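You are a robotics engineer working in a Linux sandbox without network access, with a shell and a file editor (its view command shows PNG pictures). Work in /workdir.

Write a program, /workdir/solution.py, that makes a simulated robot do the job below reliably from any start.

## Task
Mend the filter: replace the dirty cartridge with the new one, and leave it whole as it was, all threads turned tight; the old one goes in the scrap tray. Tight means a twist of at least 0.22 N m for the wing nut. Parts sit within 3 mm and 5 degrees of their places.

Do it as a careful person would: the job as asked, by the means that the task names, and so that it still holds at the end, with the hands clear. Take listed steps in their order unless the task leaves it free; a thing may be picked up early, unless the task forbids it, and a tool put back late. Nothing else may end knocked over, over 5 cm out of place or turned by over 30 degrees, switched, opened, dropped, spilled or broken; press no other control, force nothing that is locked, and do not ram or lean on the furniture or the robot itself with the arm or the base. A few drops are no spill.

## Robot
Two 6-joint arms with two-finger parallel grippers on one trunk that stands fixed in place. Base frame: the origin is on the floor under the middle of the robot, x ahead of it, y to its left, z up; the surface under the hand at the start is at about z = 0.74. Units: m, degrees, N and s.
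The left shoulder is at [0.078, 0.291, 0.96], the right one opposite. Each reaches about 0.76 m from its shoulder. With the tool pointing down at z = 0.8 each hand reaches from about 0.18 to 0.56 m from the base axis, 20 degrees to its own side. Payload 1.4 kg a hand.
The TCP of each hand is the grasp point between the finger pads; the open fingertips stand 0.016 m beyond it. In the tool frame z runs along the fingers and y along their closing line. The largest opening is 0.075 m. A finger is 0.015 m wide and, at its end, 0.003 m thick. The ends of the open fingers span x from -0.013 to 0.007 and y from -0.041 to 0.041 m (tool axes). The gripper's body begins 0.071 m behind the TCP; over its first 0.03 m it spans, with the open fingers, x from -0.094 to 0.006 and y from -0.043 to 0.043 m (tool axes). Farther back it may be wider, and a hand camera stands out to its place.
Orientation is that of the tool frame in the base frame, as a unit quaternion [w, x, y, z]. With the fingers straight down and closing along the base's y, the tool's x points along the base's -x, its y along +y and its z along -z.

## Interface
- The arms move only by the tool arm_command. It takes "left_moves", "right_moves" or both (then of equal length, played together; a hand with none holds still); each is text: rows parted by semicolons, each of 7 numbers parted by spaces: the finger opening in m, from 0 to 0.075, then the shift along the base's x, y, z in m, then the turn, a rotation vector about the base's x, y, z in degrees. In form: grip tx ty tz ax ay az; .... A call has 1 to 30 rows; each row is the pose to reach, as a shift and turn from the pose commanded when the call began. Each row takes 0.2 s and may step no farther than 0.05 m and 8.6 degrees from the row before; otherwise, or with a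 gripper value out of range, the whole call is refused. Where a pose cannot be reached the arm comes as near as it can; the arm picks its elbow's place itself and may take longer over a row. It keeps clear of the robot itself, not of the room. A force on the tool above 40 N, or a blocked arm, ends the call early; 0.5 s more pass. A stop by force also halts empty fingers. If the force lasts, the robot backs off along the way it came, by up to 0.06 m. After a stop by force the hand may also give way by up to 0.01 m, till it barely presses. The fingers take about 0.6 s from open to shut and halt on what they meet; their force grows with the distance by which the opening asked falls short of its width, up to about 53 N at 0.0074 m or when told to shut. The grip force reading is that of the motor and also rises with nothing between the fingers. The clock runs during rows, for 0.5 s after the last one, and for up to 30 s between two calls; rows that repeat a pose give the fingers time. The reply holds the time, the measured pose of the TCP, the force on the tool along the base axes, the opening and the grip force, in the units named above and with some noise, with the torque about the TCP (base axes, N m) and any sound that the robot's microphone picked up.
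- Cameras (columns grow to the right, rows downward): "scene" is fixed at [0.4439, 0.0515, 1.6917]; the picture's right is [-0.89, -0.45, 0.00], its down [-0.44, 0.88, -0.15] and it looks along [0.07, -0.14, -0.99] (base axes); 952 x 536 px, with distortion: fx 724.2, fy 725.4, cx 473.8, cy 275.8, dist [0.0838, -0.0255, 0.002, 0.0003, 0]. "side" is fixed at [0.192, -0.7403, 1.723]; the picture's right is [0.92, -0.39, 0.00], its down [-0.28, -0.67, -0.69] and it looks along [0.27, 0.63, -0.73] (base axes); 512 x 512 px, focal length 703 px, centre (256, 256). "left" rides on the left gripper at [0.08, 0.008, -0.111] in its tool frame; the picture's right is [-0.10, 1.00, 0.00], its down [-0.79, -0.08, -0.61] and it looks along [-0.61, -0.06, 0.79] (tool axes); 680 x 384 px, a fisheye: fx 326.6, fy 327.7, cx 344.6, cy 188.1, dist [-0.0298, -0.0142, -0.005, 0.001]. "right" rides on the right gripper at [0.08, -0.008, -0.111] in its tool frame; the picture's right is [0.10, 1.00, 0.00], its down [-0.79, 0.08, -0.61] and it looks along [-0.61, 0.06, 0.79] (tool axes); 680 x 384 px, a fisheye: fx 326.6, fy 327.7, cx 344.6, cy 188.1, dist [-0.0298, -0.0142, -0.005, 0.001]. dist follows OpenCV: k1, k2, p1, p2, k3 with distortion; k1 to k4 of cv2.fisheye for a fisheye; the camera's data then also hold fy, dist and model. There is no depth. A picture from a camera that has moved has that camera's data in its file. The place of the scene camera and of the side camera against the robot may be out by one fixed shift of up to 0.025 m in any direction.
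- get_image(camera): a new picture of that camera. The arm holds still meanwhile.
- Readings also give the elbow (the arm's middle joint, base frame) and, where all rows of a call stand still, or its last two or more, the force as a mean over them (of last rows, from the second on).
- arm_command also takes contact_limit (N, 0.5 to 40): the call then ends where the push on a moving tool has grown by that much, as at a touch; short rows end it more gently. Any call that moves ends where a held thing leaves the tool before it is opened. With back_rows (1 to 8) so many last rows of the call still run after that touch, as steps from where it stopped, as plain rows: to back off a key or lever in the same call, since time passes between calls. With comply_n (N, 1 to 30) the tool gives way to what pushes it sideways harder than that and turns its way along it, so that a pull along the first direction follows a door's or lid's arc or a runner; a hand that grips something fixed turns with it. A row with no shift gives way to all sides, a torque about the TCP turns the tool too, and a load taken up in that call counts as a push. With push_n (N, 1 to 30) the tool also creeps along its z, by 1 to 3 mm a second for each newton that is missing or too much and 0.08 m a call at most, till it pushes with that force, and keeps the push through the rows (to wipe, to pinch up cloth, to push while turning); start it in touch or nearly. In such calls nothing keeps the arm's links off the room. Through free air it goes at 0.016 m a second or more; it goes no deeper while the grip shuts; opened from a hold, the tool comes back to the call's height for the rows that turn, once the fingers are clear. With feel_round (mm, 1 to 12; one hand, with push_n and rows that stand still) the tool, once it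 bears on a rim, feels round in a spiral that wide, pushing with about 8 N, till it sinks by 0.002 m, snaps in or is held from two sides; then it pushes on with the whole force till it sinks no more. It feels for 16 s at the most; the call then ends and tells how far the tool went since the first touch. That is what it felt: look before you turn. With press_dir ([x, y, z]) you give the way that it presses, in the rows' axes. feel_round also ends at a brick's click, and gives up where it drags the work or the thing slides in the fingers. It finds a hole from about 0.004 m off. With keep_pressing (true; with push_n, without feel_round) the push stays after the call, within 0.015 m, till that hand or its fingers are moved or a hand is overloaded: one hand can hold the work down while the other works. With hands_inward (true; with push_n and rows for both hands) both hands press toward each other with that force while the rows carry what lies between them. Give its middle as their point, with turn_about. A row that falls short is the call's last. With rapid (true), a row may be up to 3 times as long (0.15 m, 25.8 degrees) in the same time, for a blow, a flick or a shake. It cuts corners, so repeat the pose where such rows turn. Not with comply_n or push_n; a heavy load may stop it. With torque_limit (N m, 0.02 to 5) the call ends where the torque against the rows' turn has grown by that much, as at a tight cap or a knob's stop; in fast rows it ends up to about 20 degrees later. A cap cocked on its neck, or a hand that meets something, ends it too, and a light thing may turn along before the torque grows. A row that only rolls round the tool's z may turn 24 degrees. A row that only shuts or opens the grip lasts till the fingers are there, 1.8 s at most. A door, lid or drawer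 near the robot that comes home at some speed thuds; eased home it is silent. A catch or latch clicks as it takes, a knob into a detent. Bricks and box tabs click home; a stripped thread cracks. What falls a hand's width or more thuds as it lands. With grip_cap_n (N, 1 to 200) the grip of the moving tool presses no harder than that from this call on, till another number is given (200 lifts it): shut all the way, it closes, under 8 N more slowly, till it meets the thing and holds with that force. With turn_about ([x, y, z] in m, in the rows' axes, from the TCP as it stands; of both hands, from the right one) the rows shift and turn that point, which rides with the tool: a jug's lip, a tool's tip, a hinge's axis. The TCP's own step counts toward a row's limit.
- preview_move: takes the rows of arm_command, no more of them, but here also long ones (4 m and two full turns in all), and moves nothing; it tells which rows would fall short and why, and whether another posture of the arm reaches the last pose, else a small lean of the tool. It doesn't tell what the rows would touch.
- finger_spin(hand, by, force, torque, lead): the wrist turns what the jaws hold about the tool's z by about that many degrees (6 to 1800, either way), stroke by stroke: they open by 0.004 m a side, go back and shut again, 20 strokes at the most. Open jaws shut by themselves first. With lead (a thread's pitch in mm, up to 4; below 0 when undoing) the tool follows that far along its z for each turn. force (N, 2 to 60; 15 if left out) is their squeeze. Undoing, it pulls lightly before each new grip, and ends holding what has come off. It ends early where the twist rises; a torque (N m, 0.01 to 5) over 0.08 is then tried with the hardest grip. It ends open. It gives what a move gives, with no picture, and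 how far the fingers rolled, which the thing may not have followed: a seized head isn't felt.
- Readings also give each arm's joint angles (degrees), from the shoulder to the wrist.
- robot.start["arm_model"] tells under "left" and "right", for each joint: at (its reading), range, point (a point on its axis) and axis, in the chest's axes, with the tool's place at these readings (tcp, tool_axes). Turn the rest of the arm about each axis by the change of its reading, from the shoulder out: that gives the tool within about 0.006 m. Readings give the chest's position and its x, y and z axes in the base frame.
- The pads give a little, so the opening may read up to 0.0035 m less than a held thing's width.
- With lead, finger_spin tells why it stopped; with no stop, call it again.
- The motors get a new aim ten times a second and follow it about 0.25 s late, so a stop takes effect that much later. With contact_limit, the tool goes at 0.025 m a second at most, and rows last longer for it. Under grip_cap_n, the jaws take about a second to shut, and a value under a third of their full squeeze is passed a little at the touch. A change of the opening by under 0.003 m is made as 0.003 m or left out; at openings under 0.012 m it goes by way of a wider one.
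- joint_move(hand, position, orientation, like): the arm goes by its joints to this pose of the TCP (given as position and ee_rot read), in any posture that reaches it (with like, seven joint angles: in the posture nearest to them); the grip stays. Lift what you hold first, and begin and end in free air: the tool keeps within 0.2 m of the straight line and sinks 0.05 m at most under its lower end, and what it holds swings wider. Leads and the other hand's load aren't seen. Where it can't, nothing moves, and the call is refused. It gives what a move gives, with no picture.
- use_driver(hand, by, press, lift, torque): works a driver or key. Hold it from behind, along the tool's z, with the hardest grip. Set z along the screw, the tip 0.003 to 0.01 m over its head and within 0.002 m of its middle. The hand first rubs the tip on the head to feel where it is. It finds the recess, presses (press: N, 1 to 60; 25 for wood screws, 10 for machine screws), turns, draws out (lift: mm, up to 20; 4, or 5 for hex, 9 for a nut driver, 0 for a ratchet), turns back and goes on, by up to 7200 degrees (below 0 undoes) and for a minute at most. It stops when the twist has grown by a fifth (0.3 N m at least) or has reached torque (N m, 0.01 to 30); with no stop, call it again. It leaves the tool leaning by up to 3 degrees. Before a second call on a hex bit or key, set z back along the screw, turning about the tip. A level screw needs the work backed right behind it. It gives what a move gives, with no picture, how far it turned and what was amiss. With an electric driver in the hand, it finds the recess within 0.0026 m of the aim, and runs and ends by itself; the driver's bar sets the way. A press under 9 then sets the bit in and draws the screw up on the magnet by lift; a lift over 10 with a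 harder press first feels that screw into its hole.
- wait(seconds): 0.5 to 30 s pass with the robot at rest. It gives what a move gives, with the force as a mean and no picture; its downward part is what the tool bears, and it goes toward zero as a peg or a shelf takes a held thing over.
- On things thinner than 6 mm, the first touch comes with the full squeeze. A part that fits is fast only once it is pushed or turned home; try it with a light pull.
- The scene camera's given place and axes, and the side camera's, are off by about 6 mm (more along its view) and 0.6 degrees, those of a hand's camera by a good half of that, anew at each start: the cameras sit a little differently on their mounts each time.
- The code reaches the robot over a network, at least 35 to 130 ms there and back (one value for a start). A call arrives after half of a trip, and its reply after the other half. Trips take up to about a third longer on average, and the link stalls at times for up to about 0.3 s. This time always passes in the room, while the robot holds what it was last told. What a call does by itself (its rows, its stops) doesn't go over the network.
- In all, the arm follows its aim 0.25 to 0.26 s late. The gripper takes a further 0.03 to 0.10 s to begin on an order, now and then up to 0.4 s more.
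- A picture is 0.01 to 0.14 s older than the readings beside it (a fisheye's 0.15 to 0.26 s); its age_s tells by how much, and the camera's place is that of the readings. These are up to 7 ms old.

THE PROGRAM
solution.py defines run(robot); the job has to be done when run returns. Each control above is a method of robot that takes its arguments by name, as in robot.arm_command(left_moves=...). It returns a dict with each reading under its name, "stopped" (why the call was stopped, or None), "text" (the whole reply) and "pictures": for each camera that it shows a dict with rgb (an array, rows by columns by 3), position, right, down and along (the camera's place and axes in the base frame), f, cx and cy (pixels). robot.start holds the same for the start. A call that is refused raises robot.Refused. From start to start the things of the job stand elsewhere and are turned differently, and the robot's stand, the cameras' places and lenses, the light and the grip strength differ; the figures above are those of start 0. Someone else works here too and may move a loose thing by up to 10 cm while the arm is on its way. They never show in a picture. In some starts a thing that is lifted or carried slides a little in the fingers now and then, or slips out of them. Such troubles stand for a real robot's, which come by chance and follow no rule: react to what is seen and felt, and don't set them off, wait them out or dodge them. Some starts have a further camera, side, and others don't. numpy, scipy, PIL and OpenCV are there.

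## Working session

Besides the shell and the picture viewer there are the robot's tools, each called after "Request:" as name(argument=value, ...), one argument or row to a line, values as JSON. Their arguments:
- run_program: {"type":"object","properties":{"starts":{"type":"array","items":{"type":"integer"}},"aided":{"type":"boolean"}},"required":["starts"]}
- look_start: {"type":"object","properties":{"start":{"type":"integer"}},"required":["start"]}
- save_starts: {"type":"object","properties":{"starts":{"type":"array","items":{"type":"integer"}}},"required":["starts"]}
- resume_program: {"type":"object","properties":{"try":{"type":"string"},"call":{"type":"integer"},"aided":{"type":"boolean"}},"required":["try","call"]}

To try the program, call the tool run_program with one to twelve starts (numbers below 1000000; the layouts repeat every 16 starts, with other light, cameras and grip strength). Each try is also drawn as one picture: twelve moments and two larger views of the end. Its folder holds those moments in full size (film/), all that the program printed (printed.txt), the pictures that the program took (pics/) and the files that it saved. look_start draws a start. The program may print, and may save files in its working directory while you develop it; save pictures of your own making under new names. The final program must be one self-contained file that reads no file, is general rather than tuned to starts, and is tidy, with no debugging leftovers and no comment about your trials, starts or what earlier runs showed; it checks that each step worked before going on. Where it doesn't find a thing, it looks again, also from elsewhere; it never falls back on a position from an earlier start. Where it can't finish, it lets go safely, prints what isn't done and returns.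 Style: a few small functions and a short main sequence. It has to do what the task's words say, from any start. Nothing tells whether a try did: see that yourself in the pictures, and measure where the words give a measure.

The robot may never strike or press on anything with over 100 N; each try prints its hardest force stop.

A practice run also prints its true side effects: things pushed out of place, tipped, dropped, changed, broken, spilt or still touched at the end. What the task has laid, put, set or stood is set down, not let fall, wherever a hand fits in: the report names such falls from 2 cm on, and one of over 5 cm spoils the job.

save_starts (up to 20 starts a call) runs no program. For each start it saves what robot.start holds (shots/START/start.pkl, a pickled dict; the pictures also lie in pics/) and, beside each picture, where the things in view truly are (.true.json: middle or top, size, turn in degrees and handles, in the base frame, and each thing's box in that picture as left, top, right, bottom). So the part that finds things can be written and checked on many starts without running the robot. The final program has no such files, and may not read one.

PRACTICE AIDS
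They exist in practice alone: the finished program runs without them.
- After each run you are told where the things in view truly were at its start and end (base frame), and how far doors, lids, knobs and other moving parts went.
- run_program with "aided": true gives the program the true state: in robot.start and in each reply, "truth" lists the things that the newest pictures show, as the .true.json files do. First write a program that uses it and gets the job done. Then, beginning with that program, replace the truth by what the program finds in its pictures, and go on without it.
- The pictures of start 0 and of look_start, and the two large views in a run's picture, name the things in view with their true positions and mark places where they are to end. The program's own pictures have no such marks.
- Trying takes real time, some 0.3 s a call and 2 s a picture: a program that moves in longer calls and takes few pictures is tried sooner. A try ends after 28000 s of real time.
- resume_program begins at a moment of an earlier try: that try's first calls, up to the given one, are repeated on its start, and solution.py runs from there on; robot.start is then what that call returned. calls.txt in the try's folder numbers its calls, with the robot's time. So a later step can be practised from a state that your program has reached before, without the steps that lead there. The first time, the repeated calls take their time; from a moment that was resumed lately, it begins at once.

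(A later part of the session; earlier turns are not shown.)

```bash
cd /workdir; python3 - <<'E'
import cv2, numpy as np, json, pickle
for cam,(w,h),nc in (('scene',(476,268),4),('left',(453,256),4),('right',(453,256),4),('side',(400,400),4)):
    ims=[]
    for i in range(16):
        im=cv2.imread(f'shots/{i}/pics/000_{cam}.png')
        im=cv2.resize(im,(w,h),interpolation=cv2.INTER_AREA)
        cv2.putText(im,str(i),(5,20),0,0.7,(0,255,255),2)
        ims.append(im)
    cv2.imwrite(f'/tmp/m_{cam}.png',np.vstack([np.hstack(ims[r*nc:(r+1)*nc]) for r in range(16//nc)]))
for i in range(16):
    s=pickle.load(open(f'shots/{i}/start.pkl','rb'))
    print(i,s['left_position'],s['right_position'],s['left_ee_rot'],s['chest position'])
    for c,p in s['pictures'].items(): print('    ',c,p['rgb'].shape,p['position'],p['along'],p['f'],p['cx'],p['cy'],p.get('dist'),p.get('model'))
E
```

```text
0 [0.3006, 0.1525, 1.0265] [0.2599, -0.0806, 1.0265] [0.011, 0.002, 1.0, -0.004] [-0.0, -0.0, 0.96]
     scene (536, 952, 3) [0.4439 0.0515 1.6917] [ 0.0685 -0.1369 -0.9882] 724.2 473.8 275.8 [ 0.0838 -0.0255  0.002   0.0003  0.    ] radial
     right (384, 680, 3) [ 0.1796 -0.0889  1.1367] [ 0.6085  0.0692 -0.7906] 326.6 344.6 188.1 [-0.0298 -0.0142 -0.005   0.001 ] fisheye
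     left (384, 680, 3) [0.2171 0.1618 1.1346] [ 0.6277 -0.0657 -0.7757] 326.6 344.6 188.1 [-0.0298 -0.0142 -0.005   0.001 ] fisheye
     side (512, 512, 3) [ 0.192  -0.7403  1.723 ] [ 0.2672  0.6328 -0.7267] 703.4 256.0 256.0 None None
1 [0.2972, 0.1507, 1.0272] [0.2542, -0.1008, 1.0268] [0.0, 0.002, 1.0, -0.003] [0.0002, -0.0001, 0.96]
     scene (536, 952, 3) [ 0.2626 -0.1292  1.6665] [ 0.2639  0.2333 -0.9359] 724.2 473.8 275.8 [ 0.0838 -0.0255  0.002   0.0003  0.    ] radial
     right (384, 680, 3) [ 0.1731 -0.1091  1.1366] [ 0.6119  0.0607 -0.7885] 326.6 344.6 188.1 [-0.0298 -0.0142 -0.005   0.001 ] fisheye
     left (384, 680, 3) [0.2163 0.1591 1.1375] [ 0.6092 -0.067  -0.7902] 326.6 344.6 188.1 [-0.0298 -0.0142 -0.005   0.001 ] fisheye
     side (512, 512, 3) [0.3517 0.6121 1.4023] [ 0.1698 -0.748  -0.6416] 626.1 256.0 256.0 None None
2 [0.3, 0.1452, 1.0268] [0.258, -0.0888, 1.0262] [-0.001, 0.001, 1.0, -0.002] [-0.0, 0.0003, 0.96]
     scene (536, 952, 3) [ 0.5032 -0.1629  1.7189] [-0.0551  0.2095 -0.9763] 694.8 473.8 275.8 [ 0.0838 -0.0255  0.002   0.0003  0.    ] radial
     right (384, 680, 3) [ 0.1775 -0.0959  1.1365] [ 0.6064  0.0582 -0.7929] 326.6 344.6 188.1 [-0.0298 -0.0142 -0.005   0.001 ] fisheye
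     left (384, 680, 3) [0.2192 0.1533 1.1376] [ 0.6069 -0.0618 -0.7924] 326.6 344.6 188.1 [-0.0298 -0.0142 -0.005   0.001 ] fisheye
     side (512, 512, 3) [ 0.3211 -0.7296  1.8079] [ 0.1993  0.5869 -0.7848] 703.4 256.0 256.0 None None
3 [0.2784, 0.1867, 1.0261] [0.3964, -0.2993, 0.8838] [0.003, -0.001, 1.0, 0.001] [-0.0, 0.0001, 0.96]
     scene (536, 952, 3) [ 0.1906 -0.1203  1.7136] [ 0.2317  0.2297 -0.9453] 687.9 473.8 275.8 [ 0.0838 -0.0255  0.002   0.0003  0.    ] radial
     right (384, 680, 3) [ 0.317  -0.3076  0.9945] [ 0.6066  0.0612 -0.7927] 326.6 344.6 188.1 [-0.0298 -0.0142 -0.005   0.001 ] fisheye
     left (384, 680, 3) [0.1977 0.1944 1.1364] [ 0.6145 -0.0581 -0.7868] 326.6 344.6 188.1 [-0.0298 -0.0142 -0.005   0.001 ] fisheye
     side (512, 512, 3) [0.3267 0.5423 1.5109] [ 0.1275 -0.6335 -0.7632] 546.8 256.0 256.0 None None
4 [0.3008, 0.1453, 1.0269] [0.3972, -0.2995, 0.8838] [0.002, 0.001, 1.0, -0.003] [-0.0002, -0.0, 0.9601]
     scene (536, 952, 3) [ 0.2691 -0.114   1.6883] [ 0.2261  0.1403 -0.9639] 689.0 473.8 275.8 [ 0.0838 -0.0255  0.002   0.0003  0.    ] radial
     right (384, 680, 3) [ 0.3166 -0.3073  0.9939] [ 0.61    0.0625 -0.79  ] 326.6 344.6 188.1 [-0.0298 -0.0142 -0.005   0.001 ] fisheye
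     left (384, 680, 3) [0.2194 0.1539 1.1373] [ 0.6119 -0.063  -0.7884] 326.6 344.6 188.1 [-0.0298 -0.0142 -0.005   0.001 ] fisheye
     side (512, 512, 3) [-0.0758  0.7757  1.5171] [ 0.5303 -0.6382 -0.5581] 703.4 256.0 256.0 None None
5 [0.2512, 0.1069, 1.027] [0.397, -0.2996, 0.8838] [0.002, 0.002, 1.0, -0.005] [-0.0, -0.0, 0.96]
     scene (536, 952, 3) [ 0.2049 -0.3257  2.0348] [ 0.2074  0.3245 -0.9228] 724.2 473.8 275.8 [ 0.0838 -0.0255  0.002   0.0003  0.    ] radial
     right (384, 680, 3) [ 0.3165 -0.3072  0.9942] [ 0.6096  0.062  -0.7903] 326.6 344.6 188.1 [-0.0298 -0.0142 -0.005   0.001 ] fisheye
     left (384, 680, 3) [0.1699 0.1161 1.1372] [ 0.6128 -0.0686 -0.7873] 326.6 344.6 188.1 [-0.0298 -0.0142 -0.005   0.001 ] fisheye
     side (512, 512, 3) [-0.2273  0.7396  2.1113] [ 0.4511 -0.4648 -0.7619] 703.4 256.0 256.0 None None
6 [0.2517, 0.105, 1.0262] [0.3981, -0.3007, 0.8838] [-0.002, 0.002, 1.0, -0.001] [-0.0002, -0.0001, 0.96]
     scene (536, 952, 3) [ 0.0834 -0.082   2.0286] [ 0.3569  0.0579 -0.9323] 724.2 473.8 275.8 [ 0.0838 -0.0255  0.002   0.0003  0.    ] radial
     right (384, 680, 3) [ 0.3168 -0.3089  0.9933] [ 0.6126  0.0625 -0.7879] 326.6 344.6 188.1 [-0.0298 -0.0142 -0.005   0.001 ] fisheye
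     left (384, 680, 3) [0.1712 0.113  1.137 ] [ 0.6069 -0.0636 -0.7923] 326.6 344.6 188.1 [-0.0298 -0.0142 -0.005   0.001 ] fisheye
     side (512, 512, 3) [0.3332 0.5649 1.4885] [ 0.1756 -0.6635 -0.7273] 628.7 256.0 256.0 None None
7 [0.2773, 0.1852, 1.0263] [0.3975, -0.3018, 0.8842] [-0.001, 0.0, 1.0, -0.002] [-0.0001, 0.0, 0.9601]
     scene (536, 952, 3) [ 0.3173 -0.1972  1.6779] [ 0.1645  0.2451 -0.9554] 585.2 473.8 275.8 [ 0.0838 -0.0255  0.002   0.0003  0.    ] radial
     right (384, 680, 3) [ 0.317  -0.3099  0.9941] [ 0.6106  0.0574 -0.7899] 326.6 344.6 188.1 [-0.0298 -0.0142 -0.005   0.001 ] fisheye
     left (384, 680, 3) [0.1979 0.1936 1.137 ] [ 0.6072 -0.0626 -0.7921] 326.6 344.6 188.1 [-0.0298 -0.0142 -0.005   0.001 ] fisheye
     side (512, 512, 3) [0.1809 0.498  1.4353] [ 0.3868 -0.6179 -0.6845] 647.0 256.0 256.0 None None
8 [0.2484, 0.1167, 1.0264] [0.2575, -0.0918, 1.0263] [0.001, 0.0, 1.0, 0.001] [0.0001, -0.0, 0.9597]
     scene (536, 952, 3) [0.3459 0.0168 1.7065] [ 0.1814  0.0564 -0.9818] 652.2 473.8 275.8 [ 0.0838 -0.0255  0.002   0.0003  0.    ] radial
     right (384, 680, 3) [ 0.1771 -0.1002  1.1366] [ 0.6098  0.0606 -0.7901] 326.6 344.6 188.1 [-0.0298 -0.0142 -0.005   0.001 ] fisheye
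     left (384, 680, 3) [0.168  0.1241 1.1368] [ 0.6108 -0.0577 -0.7897] 326.6 344.6 188.1 [-0.0298 -0.0142 -0.005   0.001 ] fisheye
     side (512, 512, 3) [ 0.3744 -0.5916  1.3966] [ 0.2039  0.7344 -0.6474] 560.9 256.0 256.0 None None
9 [0.2862, 0.1713, 1.0269] [0.2583, -0.0895, 1.0266] [0.0, 0.001, 1.0, -0.004] [0.0, -0.0, 0.9597]
     scene (536, 952, 3) [ 0.452  -0.0933  1.7161] [-0.0465  0.1442 -0.9884] 659.1 473.8 275.8 [ 0.0838 -0.0255  0.002   0.0003  0.    ] radial
     right (384, 680, 3) [ 0.178  -0.0981  1.1365] [ 0.6103  0.0614 -0.7898] 326.6 344.6 188.1 [-0.0298 -0.0142 -0.005   0.001 ] fisheye
     left (384, 680, 3) [0.2066 0.1801 1.1372] [ 0.6087 -0.0651 -0.7907] 326.6 344.6 188.1 [-0.0298 -0.0142 -0.005   0.001 ] fisheye
     side (512, 512, 3) [0.2098 0.502  1.4704] [ 0.4257 -0.5733 -0.7   ] 703.4 256.0 256.0 None None
10 [0.2444, 0.1186, 1.0263] [0.2553, -0.0953, 1.0263] [-0.007, 0.002, 1.0, 0.004] [-0.0, 0.0001, 0.9599]
     scene (536, 952, 3) [0.2664 0.2678 1.7067] [ 0.2326 -0.2099 -0.9497] 584.8 473.8 275.8 [ 0.0838 -0.0255  0.002   0.0003  0.    ] radial
     right (384, 680, 3) [ 0.176  -0.1026  1.137 ] [ 0.6033  0.0559 -0.7956] 326.6 344.6 188.1 [-0.0298 -0.0142 -0.005   0.001 ] fisheye
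     left (384, 680, 3) [0.166  0.1259 1.1381] [ 0.5986 -0.0545 -0.7992] 326.6 344.6 188.1 [-0.0298 -0.0142 -0.005   0.001 ] fisheye
     side (512, 512, 3) [0.0684 0.9053 1.6192] [ 0.3765 -0.7012 -0.6054] 703.4 256.0 256.0 None None
11 [0.285, 0.1724, 1.0266] [0.2493, -0.1116, 1.0266] [-0.001, 0.002, 1.0, -0.003] [0.0001, 0.0002, 0.96]
     scene (536, 952, 3) [0.3178 0.0217 1.7046] [ 0.1908  0.0046 -0.9816] 709.1 473.8 275.8 [ 0.0838 -0.0255  0.002   0.0003  0.    ] radial
     right (384, 680, 3) [ 0.1692 -0.1198  1.1368] [ 0.6089  0.0648 -0.7906] 326.6 344.6 188.1 [-0.0298 -0.0142 -0.005   0.001 ] fisheye
     left (384, 680, 3) [0.2049 0.1814 1.1373] [ 0.6074 -0.0636 -0.7918] 326.6 344.6 188.1 [-0.0298 -0.0142 -0.005   0.001 ] fisheye
     side (512, 512, 3) [ 0.0893 -0.6613  1.7769] [ 0.3465  0.5559 -0.7556] 703.4 256.0 256.0 None None
12 [0.29, 0.1668, 1.0268] [0.2579, -0.0879, 1.0272] [0.003, 0.001, 1.0, 0.001] [-0.0, -0.0, 0.96]
     scene (536, 952, 3) [0.2707 0.1341 1.7027] [ 0.268  -0.0824 -0.9599] 724.2 473.8 275.8 [ 0.0838 -0.0255  0.002   0.0003  0.    ] radial
     right (384, 680, 3) [ 0.1779 -0.0968  1.1371] [ 0.6089  0.0679 -0.7903] 326.6 344.6 188.1 [-0.0298 -0.0142 -0.005   0.001 ] fisheye
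     left (384, 680, 3) [0.2094 0.1753 1.1372] [ 0.6131 -0.0583 -0.7878] 326.6 344.6 188.1 [-0.0298 -0.0142 -0.005   0.001 ] fisheye
     side (512, 512, 3) [ 0.5431 -0.5491  1.5011] [-0.1034  0.6504 -0.7526] 601.5 256.0 256.0 None None
13 [0.2493, 0.114, 1.0263] [0.2553, -0.0992, 1.0267] [0.002, 0.002, 1.0, 0.001] [0.0, 0.0, 0.96]
     scene (536, 952, 3) [0.2785 0.1255 1.7048] [ 0.2324 -0.0853 -0.9689] 577.7 473.8 275.8 [ 0.0838 -0.0255  0.002   0.0003  0.    ] radial
     right (384, 680, 3) [ 0.175  -0.1073  1.1346] [ 0.613   0.0602 -0.7877] 326.6 344.6 188.1 [-0.0298 -0.0142 -0.005   0.001 ] fisheye
     left (384, 680, 3) [0.168  0.1215 1.1365] [ 0.6117 -0.0597 -0.7889] 326.6 344.6 188.1 [-0.0298 -0.0142 -0.005   0.001 ] fisheye
     side (512, 512, 3) [ 0.1393 -0.8635  1.5861] [ 0.3125  0.7386 -0.5973] 703.4 256.0 256.0 None None
14 [0.2947, 0.1589, 1.0267] [0.2559, -0.0937, 1.0268] [0.003, 0.001, 1.0, 0.002] [0.0, 0.0, 0.9597]
     scene (536, 952, 3) [ 0.195  -0.3196  1.9791] [ 0.2249  0.2916 -0.9297] 724.2 473.8 275.8 [ 0.0838 -0.0255  0.002   0.0003  0.    ] radial
     right (384, 680, 3) [ 0.1754 -0.1032  1.1369] [ 0.6088  0.0681 -0.7903] 326.6 344.6 188.1 [-0.0298 -0.0142 -0.005   0.001 ] fisheye
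     left (384, 680, 3) [0.2144 0.1663 1.1367] [ 0.6134 -0.0584 -0.7876] 326.6 344.6 188.1 [-0.0298 -0.0142 -0.005   0.001 ] fisheye
     side (512, 512, 3) [ 0.2785 -0.5495  1.4367] [ 0.2349  0.6919 -0.6827] 583.6 256.0 256.0 None None
15 [0.2963, 0.1529, 1.0268] [0.3975, -0.3002, 0.8838] [-0.001, 0.001, 1.0, -0.002] [-0.0001, -0.0001, 0.96]
     scene (536, 952, 3) [0.6467 0.0609 1.756 ] [-0.2218 -0.0042 -0.9751] 650.8 473.8 275.8 [ 0.0838 -0.0255  0.002   0.0003  0.    ] radial
     right (384, 680, 3) [ 0.3168 -0.3092  0.9939] [ 0.6111  0.0636 -0.7891] 326.6 344.6 188.1 [-0.0298 -0.0142 -0.005   0.001 ] fisheye
     left (384, 680, 3) [0.2164 0.1611 1.1374] [ 0.6086 -0.0645 -0.7908] 326.6 344.6 188.1 [-0.0298 -0.0142 -0.005   0.001 ] fisheye
     side (512, 512, 3) [0.3693 0.5947 1.5356] [ 0.1201 -0.6379 -0.7607] 570.8 256.0 256.0 None None
```

View /tmp/m_scene.png

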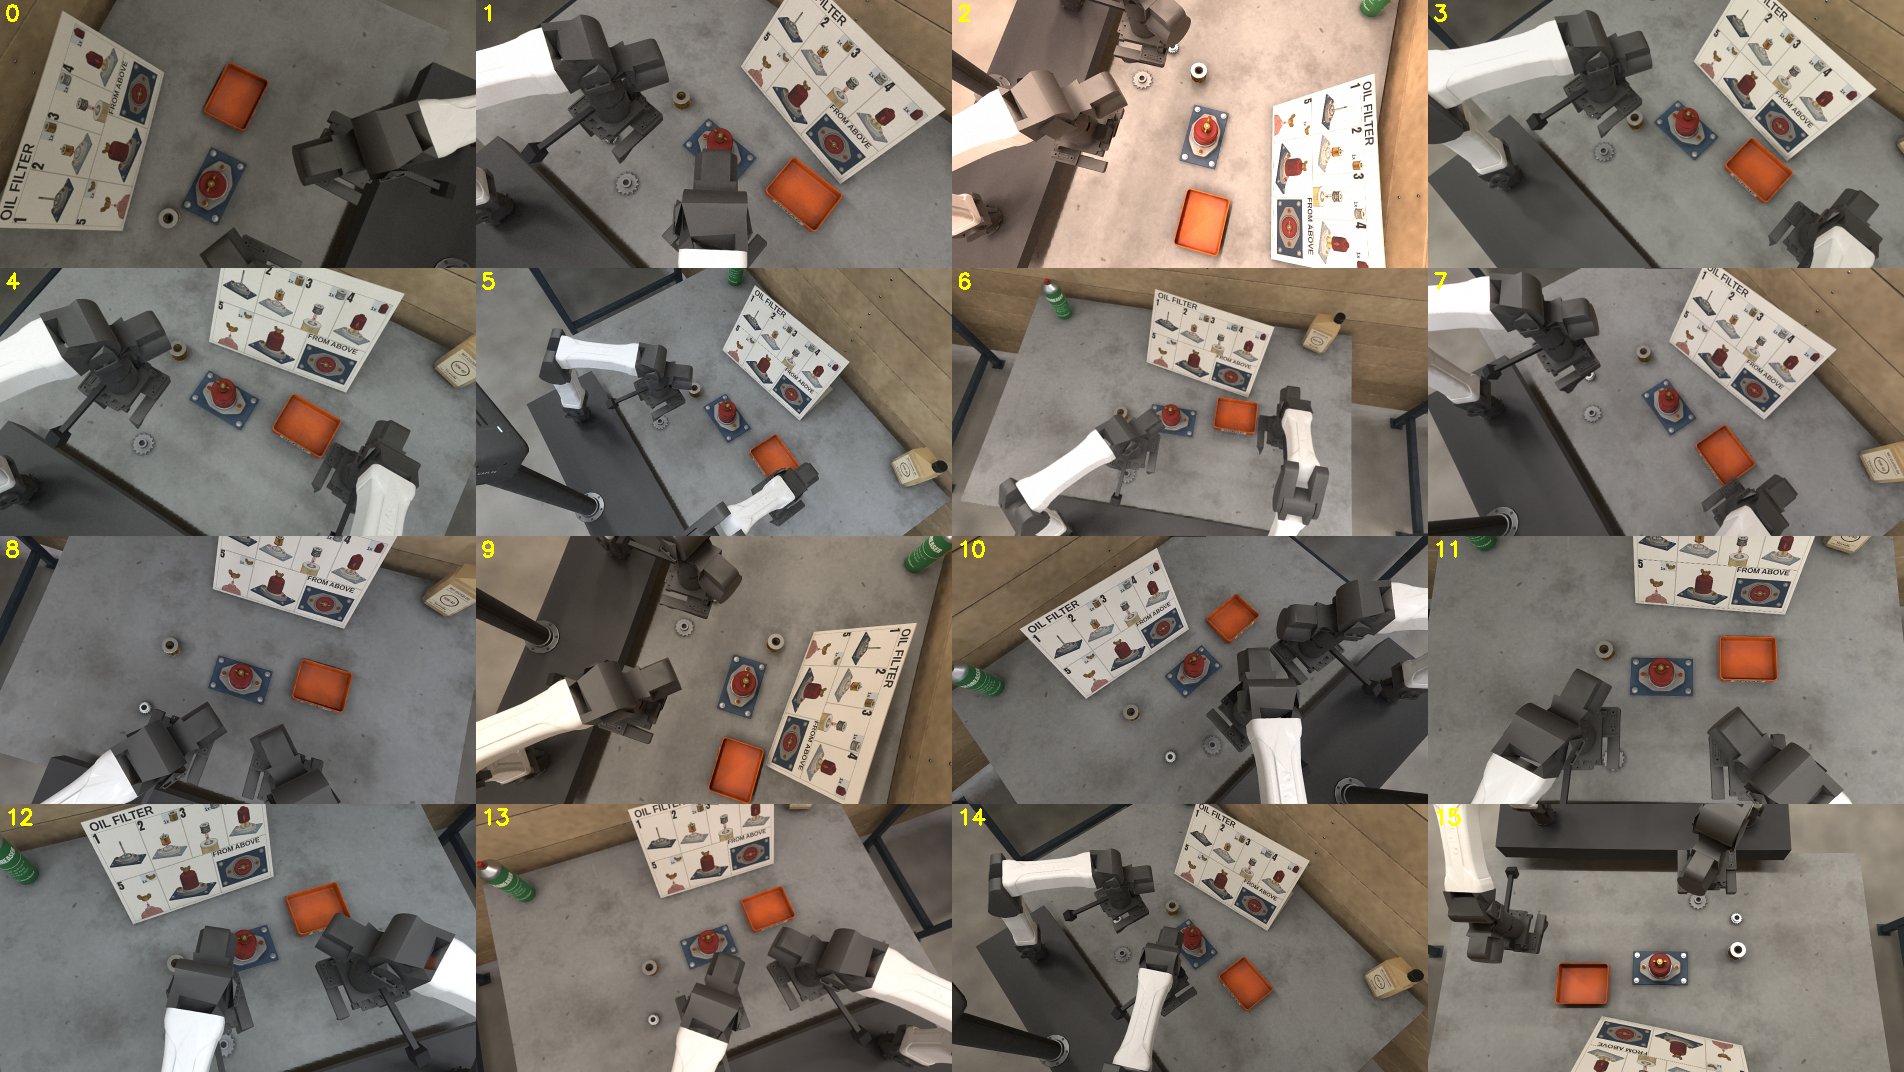

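View /tmp/m_left.png

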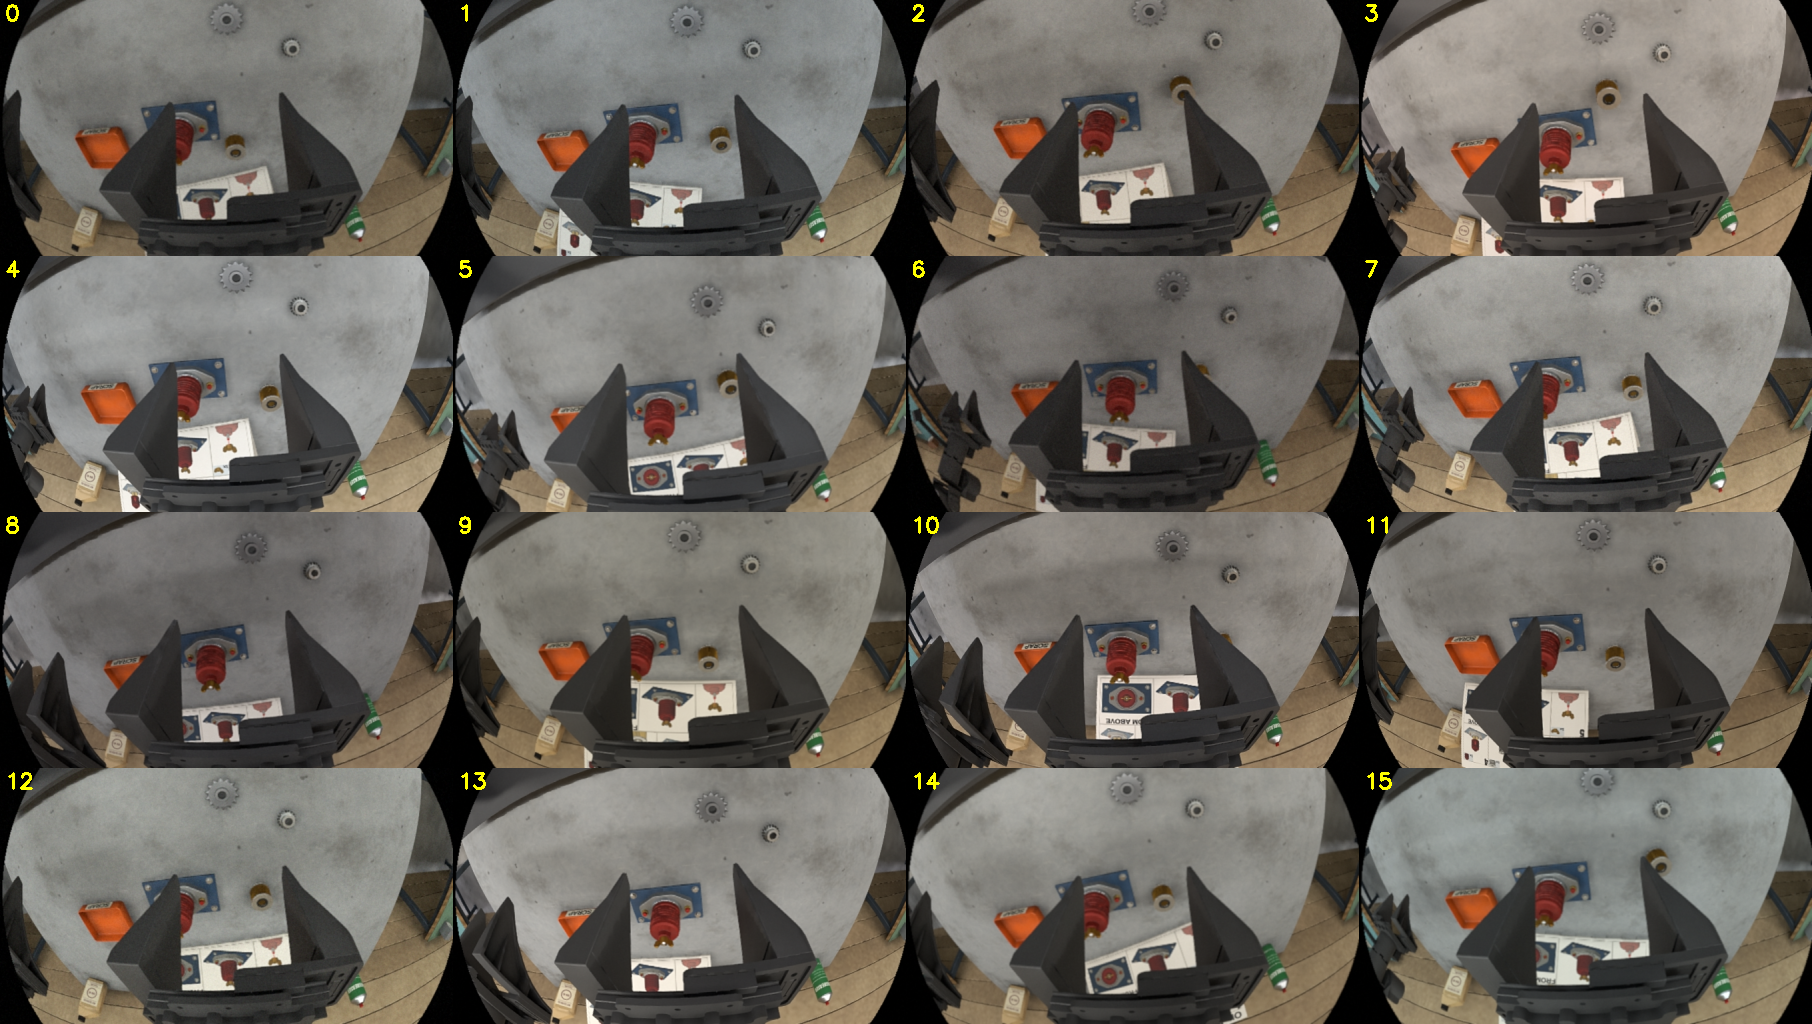

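```bash
mkdir -p /workdir/dev; cd /workdir/dev; cat > kin.py <<'E'
import numpy as np, pickle
from scipy.spatial.transform import Rotation as Rot
class Arm:
    def __init__(s, start, side):
        m=start['arm_model'][side]
        k=[0,1,3,4,5,6]
        s.at=np.radians(np.array(m['at'])[k]); s.rng=np.radians(np.array(m['range'])[k])
        s.pt=np.array(m['point'])[k]+start['chest position']; s.ax=np.array(m['axis'])[k]
        s.ax/=np.linalg.norm(s.ax,axis=1)[:,None]
        s.tcp=np.array(m['tcp'])+start['chest position']; s.R=Rot.from_matrix(np.array(m['tool_axes']).T).as_matrix()
    def fk(s,q,full=False):
        R=np.eye(3); t=np.zeros(3); pts=[];axs=[]
        for i in range(6):
            pts.append(R@s.pt[i]+t); axs.append(R@s.ax[i])
            Ri=Rot.from_rotvec(s.ax[i]*(q[i]-s.at[i])).as_matrix()
            t=R@(s.pt[i]-Ri@s.pt[i])+t; R=R@Ri
        p=R@s.tcp+t; Rt=R@s.R
        if full: return p,Rt,np.array(pts),np.array(axs)
        return p,Rt
    def ik(s,p,R,q0=None,n=80):
        q=(s.at if q0 is None else q0).copy()
        for _ in range(n):
            pp,RR,pts,axs=s.fk(q,True)
            e=np.r_[p-pp,0.2*Rot.from_matrix(R@RR.T).as_rotvec()]
            if np.linalg.norm(e)<1e-5: break
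            J=np.vstack([np.cross(axs,pp-pts).T,0.2*axs.T])
            dq=np.linalg.solve(J.T@J+1e-4*np.eye(6),J.T@e)
            q=np.clip(q+np.clip(dq,-0.3,0.3),s.rng[:,0],s.rng[:,1])
        return q,np.linalg.norm(e)
def tool(yaw,pitch=0,roll=0):
    "yaw about base z from default; pitch: tool leans so that the fingers point along tool -x (away from camera)"
    R0=np.diag([-1.,1,-1])
    return Rot.from_euler('z',yaw,degrees=True).as_matrix()@Rot.from_euler('y',-pitch,degrees=True).as_matrix()@Rot.from_euler('x',roll,degrees=True).as_matrix()@R0
E
python3 - <<'E'
from kin import *
np.set_printoptions(precision=1,suppress=True,linewidth=200)
st=pickle.load(open('../shots/0/start.pkl','rb'))
for side in ('left','right'):
    a=Arm(st,side)
    print(side)
    for z in (0.79,0.83,0.86,0.88,0.9,0.93,0.96):
        row=[]
        for yaw in range(-180,181,10):
            q0=a.at.copy(); q0[5]=np.clip(q0[5]+np.radians(yaw)*(1 if side=='left' else -1),-2,2)
            q,e=a.ik(np.array([0.5,0.05,z]),tool(yaw),q0)
            row.append('%3d'%min(99,round(e*1000)))
        print(z,''.join(row))
    for pitch in (5,10,15,20,30,45,60,90):
      print('pitch',pitch)
      for z in (0.79,0.86,0.93,0.97):
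        q,e=a.ik(np.array([0.5,0.05,z]),tool(-30 if side=='left' else 38,pitch))
        print('   ',z,np.degrees(q),round(e*1000,1))
E
```

```text
left
0.79  99 67 30  0  0  0  0  0  0  0  2  7 32 58 74 80 75 59 34  8  3  0  0  0  0  0  0  0 27 64 99 99 99 99 99 99 99
0.83  99 67 30  0  0  0  0  0  0  3 21 43 68 90 99 99 99 92 70 44 17  3  0  0  0  0  0  0 27 64 99 99 99 99 99 99 99
0.86  99 67 30  0  0  0  0  0 24 38 38 51 50 39 35 36 36 35 42 46 39 41 27  2  0  0  0  0 27 64 99 99 99 99 99 99 99
0.88  99 67 30  0  0  0  1 28 47 42 79 79 80 69 54 49 53 67 79 78 79 57 42 30  4  0  0  0 27 64 99 99 99 99 99 99 99
0.9  99 67 30  0  0 10 40 15 58 80 80 79 52 36 33 34 34 35 50 79 80 80 48 13 41 13  0  0 27 64 99 99 99 99 99 99 99
0.93  99 67 30 21 55 71 62 25 84 82 61 44 46 46 47 47 47 46 46 44 58 82 83 27 62 29 57 23 27 64 99 99 99 99 99 99 99
0.96  99 78 79 90 99 99 99 94 85 57 58 58 58 59 59 59 59 59 58 58 58 56 85 92 99 99 99 90 79 77 99 99 99 99 99 99 99
pitch 5
    0.79 [29.6 76.9 23.9 74.3 90.  -0.4] 0.0
    0.86 [29.6 68.4 19.7 80.5 90.  -0.4] 18.3
    0.93 [29.6 50.1 27.9 72.2 90.  -0.4] 31.5
    0.97 [29.6 45.7 27.5 70.8 90.  -0.4] 48.1
pitch 10
    0.79 [29.6 64.6 48.  57.4 89.9 -0.4] 0.0
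    0.86 [29.6 63.9 33.5 72.6 89.9 -0.4] 0.0
    0.93 [29.6 57.2 21.9 80.  89.9 -0.4] 36.0
    0.97 [29.6 45.4 27.8 72.8 89.9 -0.4] 30.9
pitch 15
    0.79 [29.6 57.8 61.5 45.8 89.9 -0.4] 0.0
    0.86 [29.6 54.3 51.9 58.8 89.9 -0.4] 0.0
    0.93 [29.6 59.1 26.7 79.2 89.9 -0.4] 0.0
    0.97 [29.6 53.8 19.2 81.6 89.9 -0.4] 32.4
pitch 20
    0.79 [29.6 52.5 72.1 35.4 89.9 -0.4] 0.0
    0.86 [29.6 47.8 64.2 47.9 89.9 -0.4] 0.0
    0.93 [29.6 47.7 48.5 63.8 89.9 -0.4] 0.0
    0.97 [29.6 52.7 30.  77.3 89.9 -0.4] 0.0
pitch 30
    0.79 [29.6 44.8 89.2 16.  89.8 -0.4] 0.0
    0.86 [29.6 38.4 83.2 28.5 89.8 -0.4] 0.0
    0.93 [29.6 35.2 72.1 42.7 89.8 -0.4] 0.0
    0.97 [29.6 35.4 62.6 51.9 89.8 -0.4] 0.0
pitch 45
    0.79 [ 29.5  38.8 108.8 -12.6  89.7  -0.3] 0.0
    0.86 [ 29.5  29.6 104.8   0.6  89.7  -0.3] 0.0
    0.93 [29.5 23.5 96.6 14.9 89.7 -0.3] 0.0
    0.97 [29.5 21.7 89.9 23.4 89.7 -0.3] 0.0
pitch 60
    0.79 [ 29.5  39.6 122.7 -42.3  89.5  -0.3] 0.0
    0.86 [ 29.5  27.1 121.2 -28.3  89.5  -0.3] 0.0
    0.93 [ 29.5  17.6 115.4 -13.   89.5  -0.3] 0.0
    0.97 [ 29.5  13.9 110.2  -4.2  89.5  -0.3] 0.0
pitch 90
    0.79 [ 29.4  60.8 130.9 -88.   89.4   0. ] 75.4
    0.86 [ 29.4  44.4 135.4 -88.   89.4   0. ] 9.5
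    0.93 [ 29.4  27.6 136.8 -74.4  89.4   0. ] 0.0
    0.97 [ 29.4  19.1 135.5 -64.6  89.4   0. ] 0.0
right
0.79  99 99 99 99 99 99 99 98 61 25 13 84 34 99 99 99 99 99 99 99 99 99 99 99 99 99 99 99 99 99 99 99 17 47  7 36 72
0.83  99 99 99 99 99 99 99 98 62 28 39 82 99 99 55 40 79 81 81 81 82 82 82 82 82 81 81 81 82 67 31 95 99 64 27 38 73
0.86  99 99 99 99 99 99 99 99 70 46 31 55 65 68 66 65 65 65 66 67 68 68 68 68 67 67 66 65 65 65 66 68 69 41 41 47 76
0.88  99 99 99 99 99 99 99 99 81 32 30 47 63 61 60 59 60 61 62 63 64 65 65 65 64 63 62 60 60 59 60 62 61 42 26 42 99
0.9  99 99 99 99 99 99 99 99 66 36 32 47 62 61 60 60 61 63 65 66 67 68 68 68 67 66 64 62 61 60 60 61 59 41 28 46 76
0.93  99 99 99 99 99 99 99 99 85 56 51 60 72 71 72 73 74 76 78 80 81 82 83 82 81 80 78 76 74 72 72 71 69 57 50 63 93
0.96  99 99 99 99 99 99 99 99 99 83 78 83 91 91 92 94 95 97 99 99 99 99 99 99 99 99 99 97 95 93 92 91 88 81 78 88 99
pitch 5
    0.79 [38.5 82.  19.2 70.8 90.   0.5] 151.8
    0.86 [38.5 82.  10.4 88.  90.   0.5] 54.0
    0.93 [38.5 82.  10.4 88.  90.   0.5] 71.2
    0.97 [38.5 82.  10.4 88.  90.   0.5] 103.4
pitch 10
    0.79 [38.5 82.  22.3 70.8 90.1  0.5] 176.4
    0.86 [38.5 82.  10.4 88.  90.1  0.5] 42.2
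    0.93 [38.5 82.  10.4 88.  90.1  0.5] 62.7
    0.97 [38.5 82.  10.4 88.  90.1  0.5] 97.8
pitch 15
    0.79 [38.5 76.9 22.3 63.1 90.1  0.5] 15.8
    0.86 [38.5 82.  10.4 87.8 90.1  0.5] 34.8
    0.93 [38.5 82.  10.4 88.  90.1  0.5] 58.3
    0.97 [38.5 82.  10.4 88.  90.1  0.5] 95.0
pitch 20
    0.79 [38.5 71.  36.2 52.8 90.2  0.5] 0.0
    0.86 [38.5 74.3 13.8 71.3 90.2  0.5] 2.9
    0.93 [38.5 80.8  8.1 88.  90.2  0.5] 35.1
    0.97 [38.5 82.  10.4 88.  90.2  0.5] 105.6
pitch 30
    0.79 [38.6 57.2 65.7 27.1 90.3  0.5] 0.0
    0.86 [38.6 52.6 58.  39.4 90.3  0.5] 0.0
    0.93 [38.6 53.2 40.9 55.8 90.3  0.5] 0.0
    0.97 [38.6 62.4 13.8 73.4 90.3  0.5] 1.8
pitch 45
    0.79 [38.6 48.2 90.6 -3.8 90.4  0.4] 0.0
    0.86 [38.6 40.6 86.5  8.  90.4  0.4] 0.0
    0.93 [38.6 35.9 77.6 21.5 90.4  0.4] 0.0
    0.97 [38.6 35.  70.  30.  90.4  0.4] 0.0
pitch 60
    0.79 [ 38.6  46.9 106.5 -33.4  90.6   0.3] 0.0
    0.86 [ 38.6  36.4 105.1 -21.5  90.6   0.3] 0.0
    0.93 [38.6 28.6 99.5 -8.  90.6  0.3] 0.0
    0.97 [38.6 25.5 94.3  0.1 90.6  0.3] 0.0
pitch 90
    0.79 [ 38.7  63.6 115.2 -88.   90.7   0. ] 3.9
    0.86 [ 38.7  48.8 120.8 -79.6  90.7   0. ] 0.0
    0.93 [ 38.7  35.  122.1 -67.1  90.7   0. ] 0.0
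    0.97 [ 38.7  28.1 120.9 -59.   90.7   0. ] 0.0
```

```bash
cd /workdir; cat > dev/base.py <<'E'
import numpy as np, pickle
from scipy.spatial.transform import Rotation as Rot
np.set_printoptions(precision=4,suppress=True,linewidth=200)
def tool(yaw,pitch=0,roll=0):
    return Rot.from_euler('ZYX',[yaw,-pitch,roll],degrees=True).as_matrix()@np.diag([-1.,1,-1])
class Hand:
    def __init__(s,robot,side):
        s.robot=robot; s.side=side; s.grip=0.075; s.r=robot.start
    def pose(s):
        q=s.r[s.side+'_ee_rot']
        return np.array(s.r[s.side+'_position']),Rot.from_quat([q[1],q[2],q[3],q[0]]).as_matrix()
    def get(s,k): return np.array(s.r[s.side+'_'+k])
    def rows(s,rows,**kw):
        t=';'.join(' '.join('%.5f'%v for v in r) for r in rows)
        s.r=s.robot.arm_command(**{s.side+'_moves':t},**kw); return s.r
    def shift(s,d,w=(0,0,0),step=0.03,astep=6,hold=1,**kw):
        d=np.array(d,float); w=np.array(w,float)
        n=int(min(30-hold,max(1,np.ceil(np.linalg.norm(d)/step),np.ceil(np.linalg.norm(w)/astep))))
        return s.rows([[s.grip,*(d*min(1,k/n)),*(w*min(1,k/n))] for k in range(1,n+1+hold)],**kw)
    def go(s,p,R,it=1,**kw):
        for _ in range(it):
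            p0,R0=s.pose()
            s.shift(np.array(p)-p0,Rot.from_matrix(R@R0.T).as_rotvec(degrees=True),**kw)
            p0,R0=s.pose()
            print(s.side,'go',np.array(p),'err',(p0-p)*1000,Rot.from_matrix(R0@R.T).as_rotvec(degrees=True).round(2),'F',s.get('wrist_force'),s.get('joint angles'),s.r['stopped'])
    def set_grip(s,g,**kw):
        s.grip=g; return s.rows([[g,0,0,0,0,0,0]]*3,**kw)
LOG=[]
def shot(robot,cam,tag=''):
    r=robot.get_image(camera=cam); LOG.append((tag,cam,r)); return r
E
cat > solution.py <<'E'
import sys; sys.path.insert(0,'/workdir/dev')
from base import *
def run(robot):
    L=Hand(robot,'left'); R=Hand(robot,'right')
    print(dir(robot))
    F=np.array([0.5,0.05,0])
    def at(yaw,back,z): return F+np.array([-back*np.cos(np.radians(yaw)),-back*np.sin(np.radians(yaw)),z])
    R.go([0.35,-0.22,0.98],tool(38,20)); print(R.r['text']); print(R.r.keys(), R.r.get('pictures',{}).keys())
    r=shot(robot,'scene'); print(r['text']); print(r.keys()); print(r.get('truth'))
    L.go(at(-30,0.08,0.95),tool(-30,30),it=3); shot(robot,'left','a')
    L.go(at(-30,0.0,0.93),tool(-30,30),it=3); shot(robot,'left','b')
    L.go(at(-30,0.06,0.86),tool(-30,30),it=3); shot(robot,'left','c')
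    L.go(at(-30,0.06,0.82),tool(-30,30),it=3); shot(robot,'left','d')
    for ax in range(3):
        for sg in (1,-1):
            out=[]
            p0=L.pose()[0]
            for k in range(8):
                d=np.zeros(3); d[ax]=sg*0.001
                L.shift(d); out.append((L.pose()[0]-p0)*1000)
            print(ax,sg); print(np.array(out).T.round(1)); print(L.get('wrist_force'))
    L.go(at(-30,0.1,0.95),tool(-30,10),it=2); shot(robot,'left','e')
    L.go([0.33,0.22,0.98],tool(-10,10))
    R.go(at(38,0.06,0.90),tool(38,30),it=2); shot(robot,'right','f')
    R.go(at(38,0.06,0.84),tool(38,40),it=2); shot(robot,'right','g')
    shot(robot,'scene'); shot(robot,'side')
    pickle.dump(LOG,open('log.pkl','wb'))
E
```

```text
(no output)
```

Request:
run_program(
  starts=[0],
  aided=true,
)

```text
start 0: the program ran to its end; ended at 79 s after 78 calls; force stops 0; side effects: none; picture: runs/002_start0/film.png
truly, at the start (base frame, m): new cartridge middle [0.562, 0.168, 0.762], turned -121.0 degrees; finned filter cover middle [0.5, 0.05, 0.81], turned -90.0 degrees; wing nut middle [0.5, 0.05, 0.861], turned -90.0 degrees; scrap top [0.55, -0.18, 0.744], turned -90.0 degrees; front sprocket middle [0.28, 0.17, 0.748], turned -78.0 degrees; smallest silver gear middle [0.34, 0.29, 0.749], turned -94.0 degrees; scrap tray middle [0.55, -0.18, 0.756], turned -90.0 degrees
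truly, at the end (base frame, m): new cartridge middle [0.562, 0.168, 0.762], turned -121.0 degrees; finned filter cover middle [0.5, 0.05, 0.81], turned -90.0 degrees; wing nut middle [0.5, 0.05, 0.861], turned -90.0 degrees; scrap top [0.55, -0.18, 0.744], turned -90.0 degrees; scrap tray middle [0.55, -0.18, 0.756], turned -90.0 degrees; smallest silver gear middle [0.34, 0.29, 0.749], turned -94.0 degrees; front sprocket middle [0.28, 0.17, 0.748], turned -78.0 degrees; leaflet middle [0.798, 0.068, 0.873], turned -76.0 degrees
0.8  90.   -0.6] None
left go [0.448 0.08  0.86 ] err [ 0.0615  0.3    -0.2   ] [ 0.07 -0.28 -0.09] F [ 1.1 -1.7 -1. ] [ 29.5  25.9   0.  103.2  20.8  89.9  -0.6] None
left go [0.448 0.08  0.82 ] err [2.0615 0.1    5.4   ] [-0.37 -0.53 -0.08] F [ 4.1 -1.9  0.4] [ 29.3  29.5   0.  106.6  13.2  89.6  -0.5] None
left go [0.448 0.08  0.82 ] err [ 0.0615  0.6    -0.6   ] [-0.17 -0.07  0.09] F [ 0.  -0.2  1.2] [ 29.4  30.1   0.  107.1  12.6  89.6  -0.5] None
left go [0.448 0.08  0.82 ] err [-1.2385  0.9    -1.4   ] [ 0.15  0.45 -0.11] F [-2.1  1.3  0. ] [ 29.4  30.3   0.  106.8  13.3  89.6  -0.5] None
0 1
[[ 0.9  1.9  3.1  3.   3.8  4.9  5.5  6.4]
 [-0.8 -0.4 -0.6 -0.6 -0.1 -0.9 -1.  -0.7]
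 [ 0.2  0.7  0.8  0.4  1.   0.2  0.7  0.5]]
[-2.2  1.   0.9]
0 -1
[[-0.1 -0.1 -0.1 -1.2 -3.5 -4.1 -5.8 -7. ]
 [-0.3 -0.3 -0.8  0.   0.1  0.4  0.5  1.2]
 [ 0.1  0.1  0.1 -0.7 -3.  -3.7 -3.9 -3.2]]
[ 2.3 -1.1  0.2]
1 1
[[-1.4 -0.7 -0.6 -0.4 -0.3 -1.  -0.6 -0.6]
 [ 0.7  1.5  1.7  2.2  2.7  3.7  4.8  5.9]
 [ 0.4  0.   0.1  0.2  0.  -0.2 -0.3 -0.4]]
[ 2.1 -1.8 -0.6]
1 -1
[[-0.1  0.1 -0.4 -0.5 -0.3 -0.2 -0.1  0. ]
 [-0.1 -0.7 -1.3 -1.7 -2.5 -3.3 -5.6 -5.6]
 [ 0.   0.   0.1  0.1  0.2  0.9  2.2  2.2]]
[-1.2  1.   0.1]
2 1
[[-0.5 -0.9 -1.7 -1.6 -1.2 -1.  -0.9 -1.2]
 [-1.  -0.5 -0.3 -0.3 -0.4 -0.2 -0.6 -0.9]
 [-0.1 -0.2  0.2  0.4  1.1  2.3  3.   3.6]]
[ 0.  0. -1.]
2 -1
[[ 0.6  0.1  0.5  1.   1.3  2.5  2.8  2.3]
 [ 1.  -0.1  0.1 -0.5 -1.  -0.8 -1.1 -1. ]
 [ 0.   0.2  0.2  0.5  0.5  0.2 -1.6 -2.3]]
[-2.   1.4  0.4]
left go [0.4134 0.1    0.95  ] err [-4.4975  2.3    -1.2   ] [-0.14  0.06 -0.15] F [-4.6  1.8 -1.9] [29.5 29.5  0.  73.5 66.9 89.7 -0.6] None
left go [0.4134 0.1    0.95  ] err [ 2.1025 -1.      0.4   ] [ 0.09 -0.36 -0.  ] F [-3.5  2.8 -1. ] [29.6 31.1  0.  70.6 67.9 90.2 -0.5] None
left go [0.33 0.22 0.98] err [ 2.1  0.5 -0.3] [ 0.23  0.42 -0.12] F [ 1.9 -0.4  0.7] [ 16.    3.2   0.  100.5  66.8  91.    5.8] None
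right go [0.4527 0.0131 0.9   ] err [-5.4194 -4.8603  2.4   ] [0.55 0.12 0.47] F [-1.9 -2.6 -0.1] [38.3 33.2  0.  81.6 35.  89.5  0.1] None
right go [0.4527 0.0131 0.9   ] err [1.7806 0.8397 0.    ] [ 0.16 -0.25  0.1 ] F [-1.5 -3.  -0.5] [38.6 35.3  0.  78.9 35.5 90.2  0.4] None
right go [0.4527 0.0131 0.84  ] err [ 1.9806  1.0397 -4.5   ] [-0.66  0.6  -0.26] F [ 2.8  1.9 -0.7] [38.7 34.5  0.  99.7  6.7 90.7  0.6] None
right go [0.4527 0.0131 0.84  ] err [-2.3194 -1.2603 -0.5   ] [-0.08 -0.23 -0.05] F [-1.9 -3.1 -0.6] [ 38.8  32.7   0.  102.2   5.   90.8   0.6] None
```

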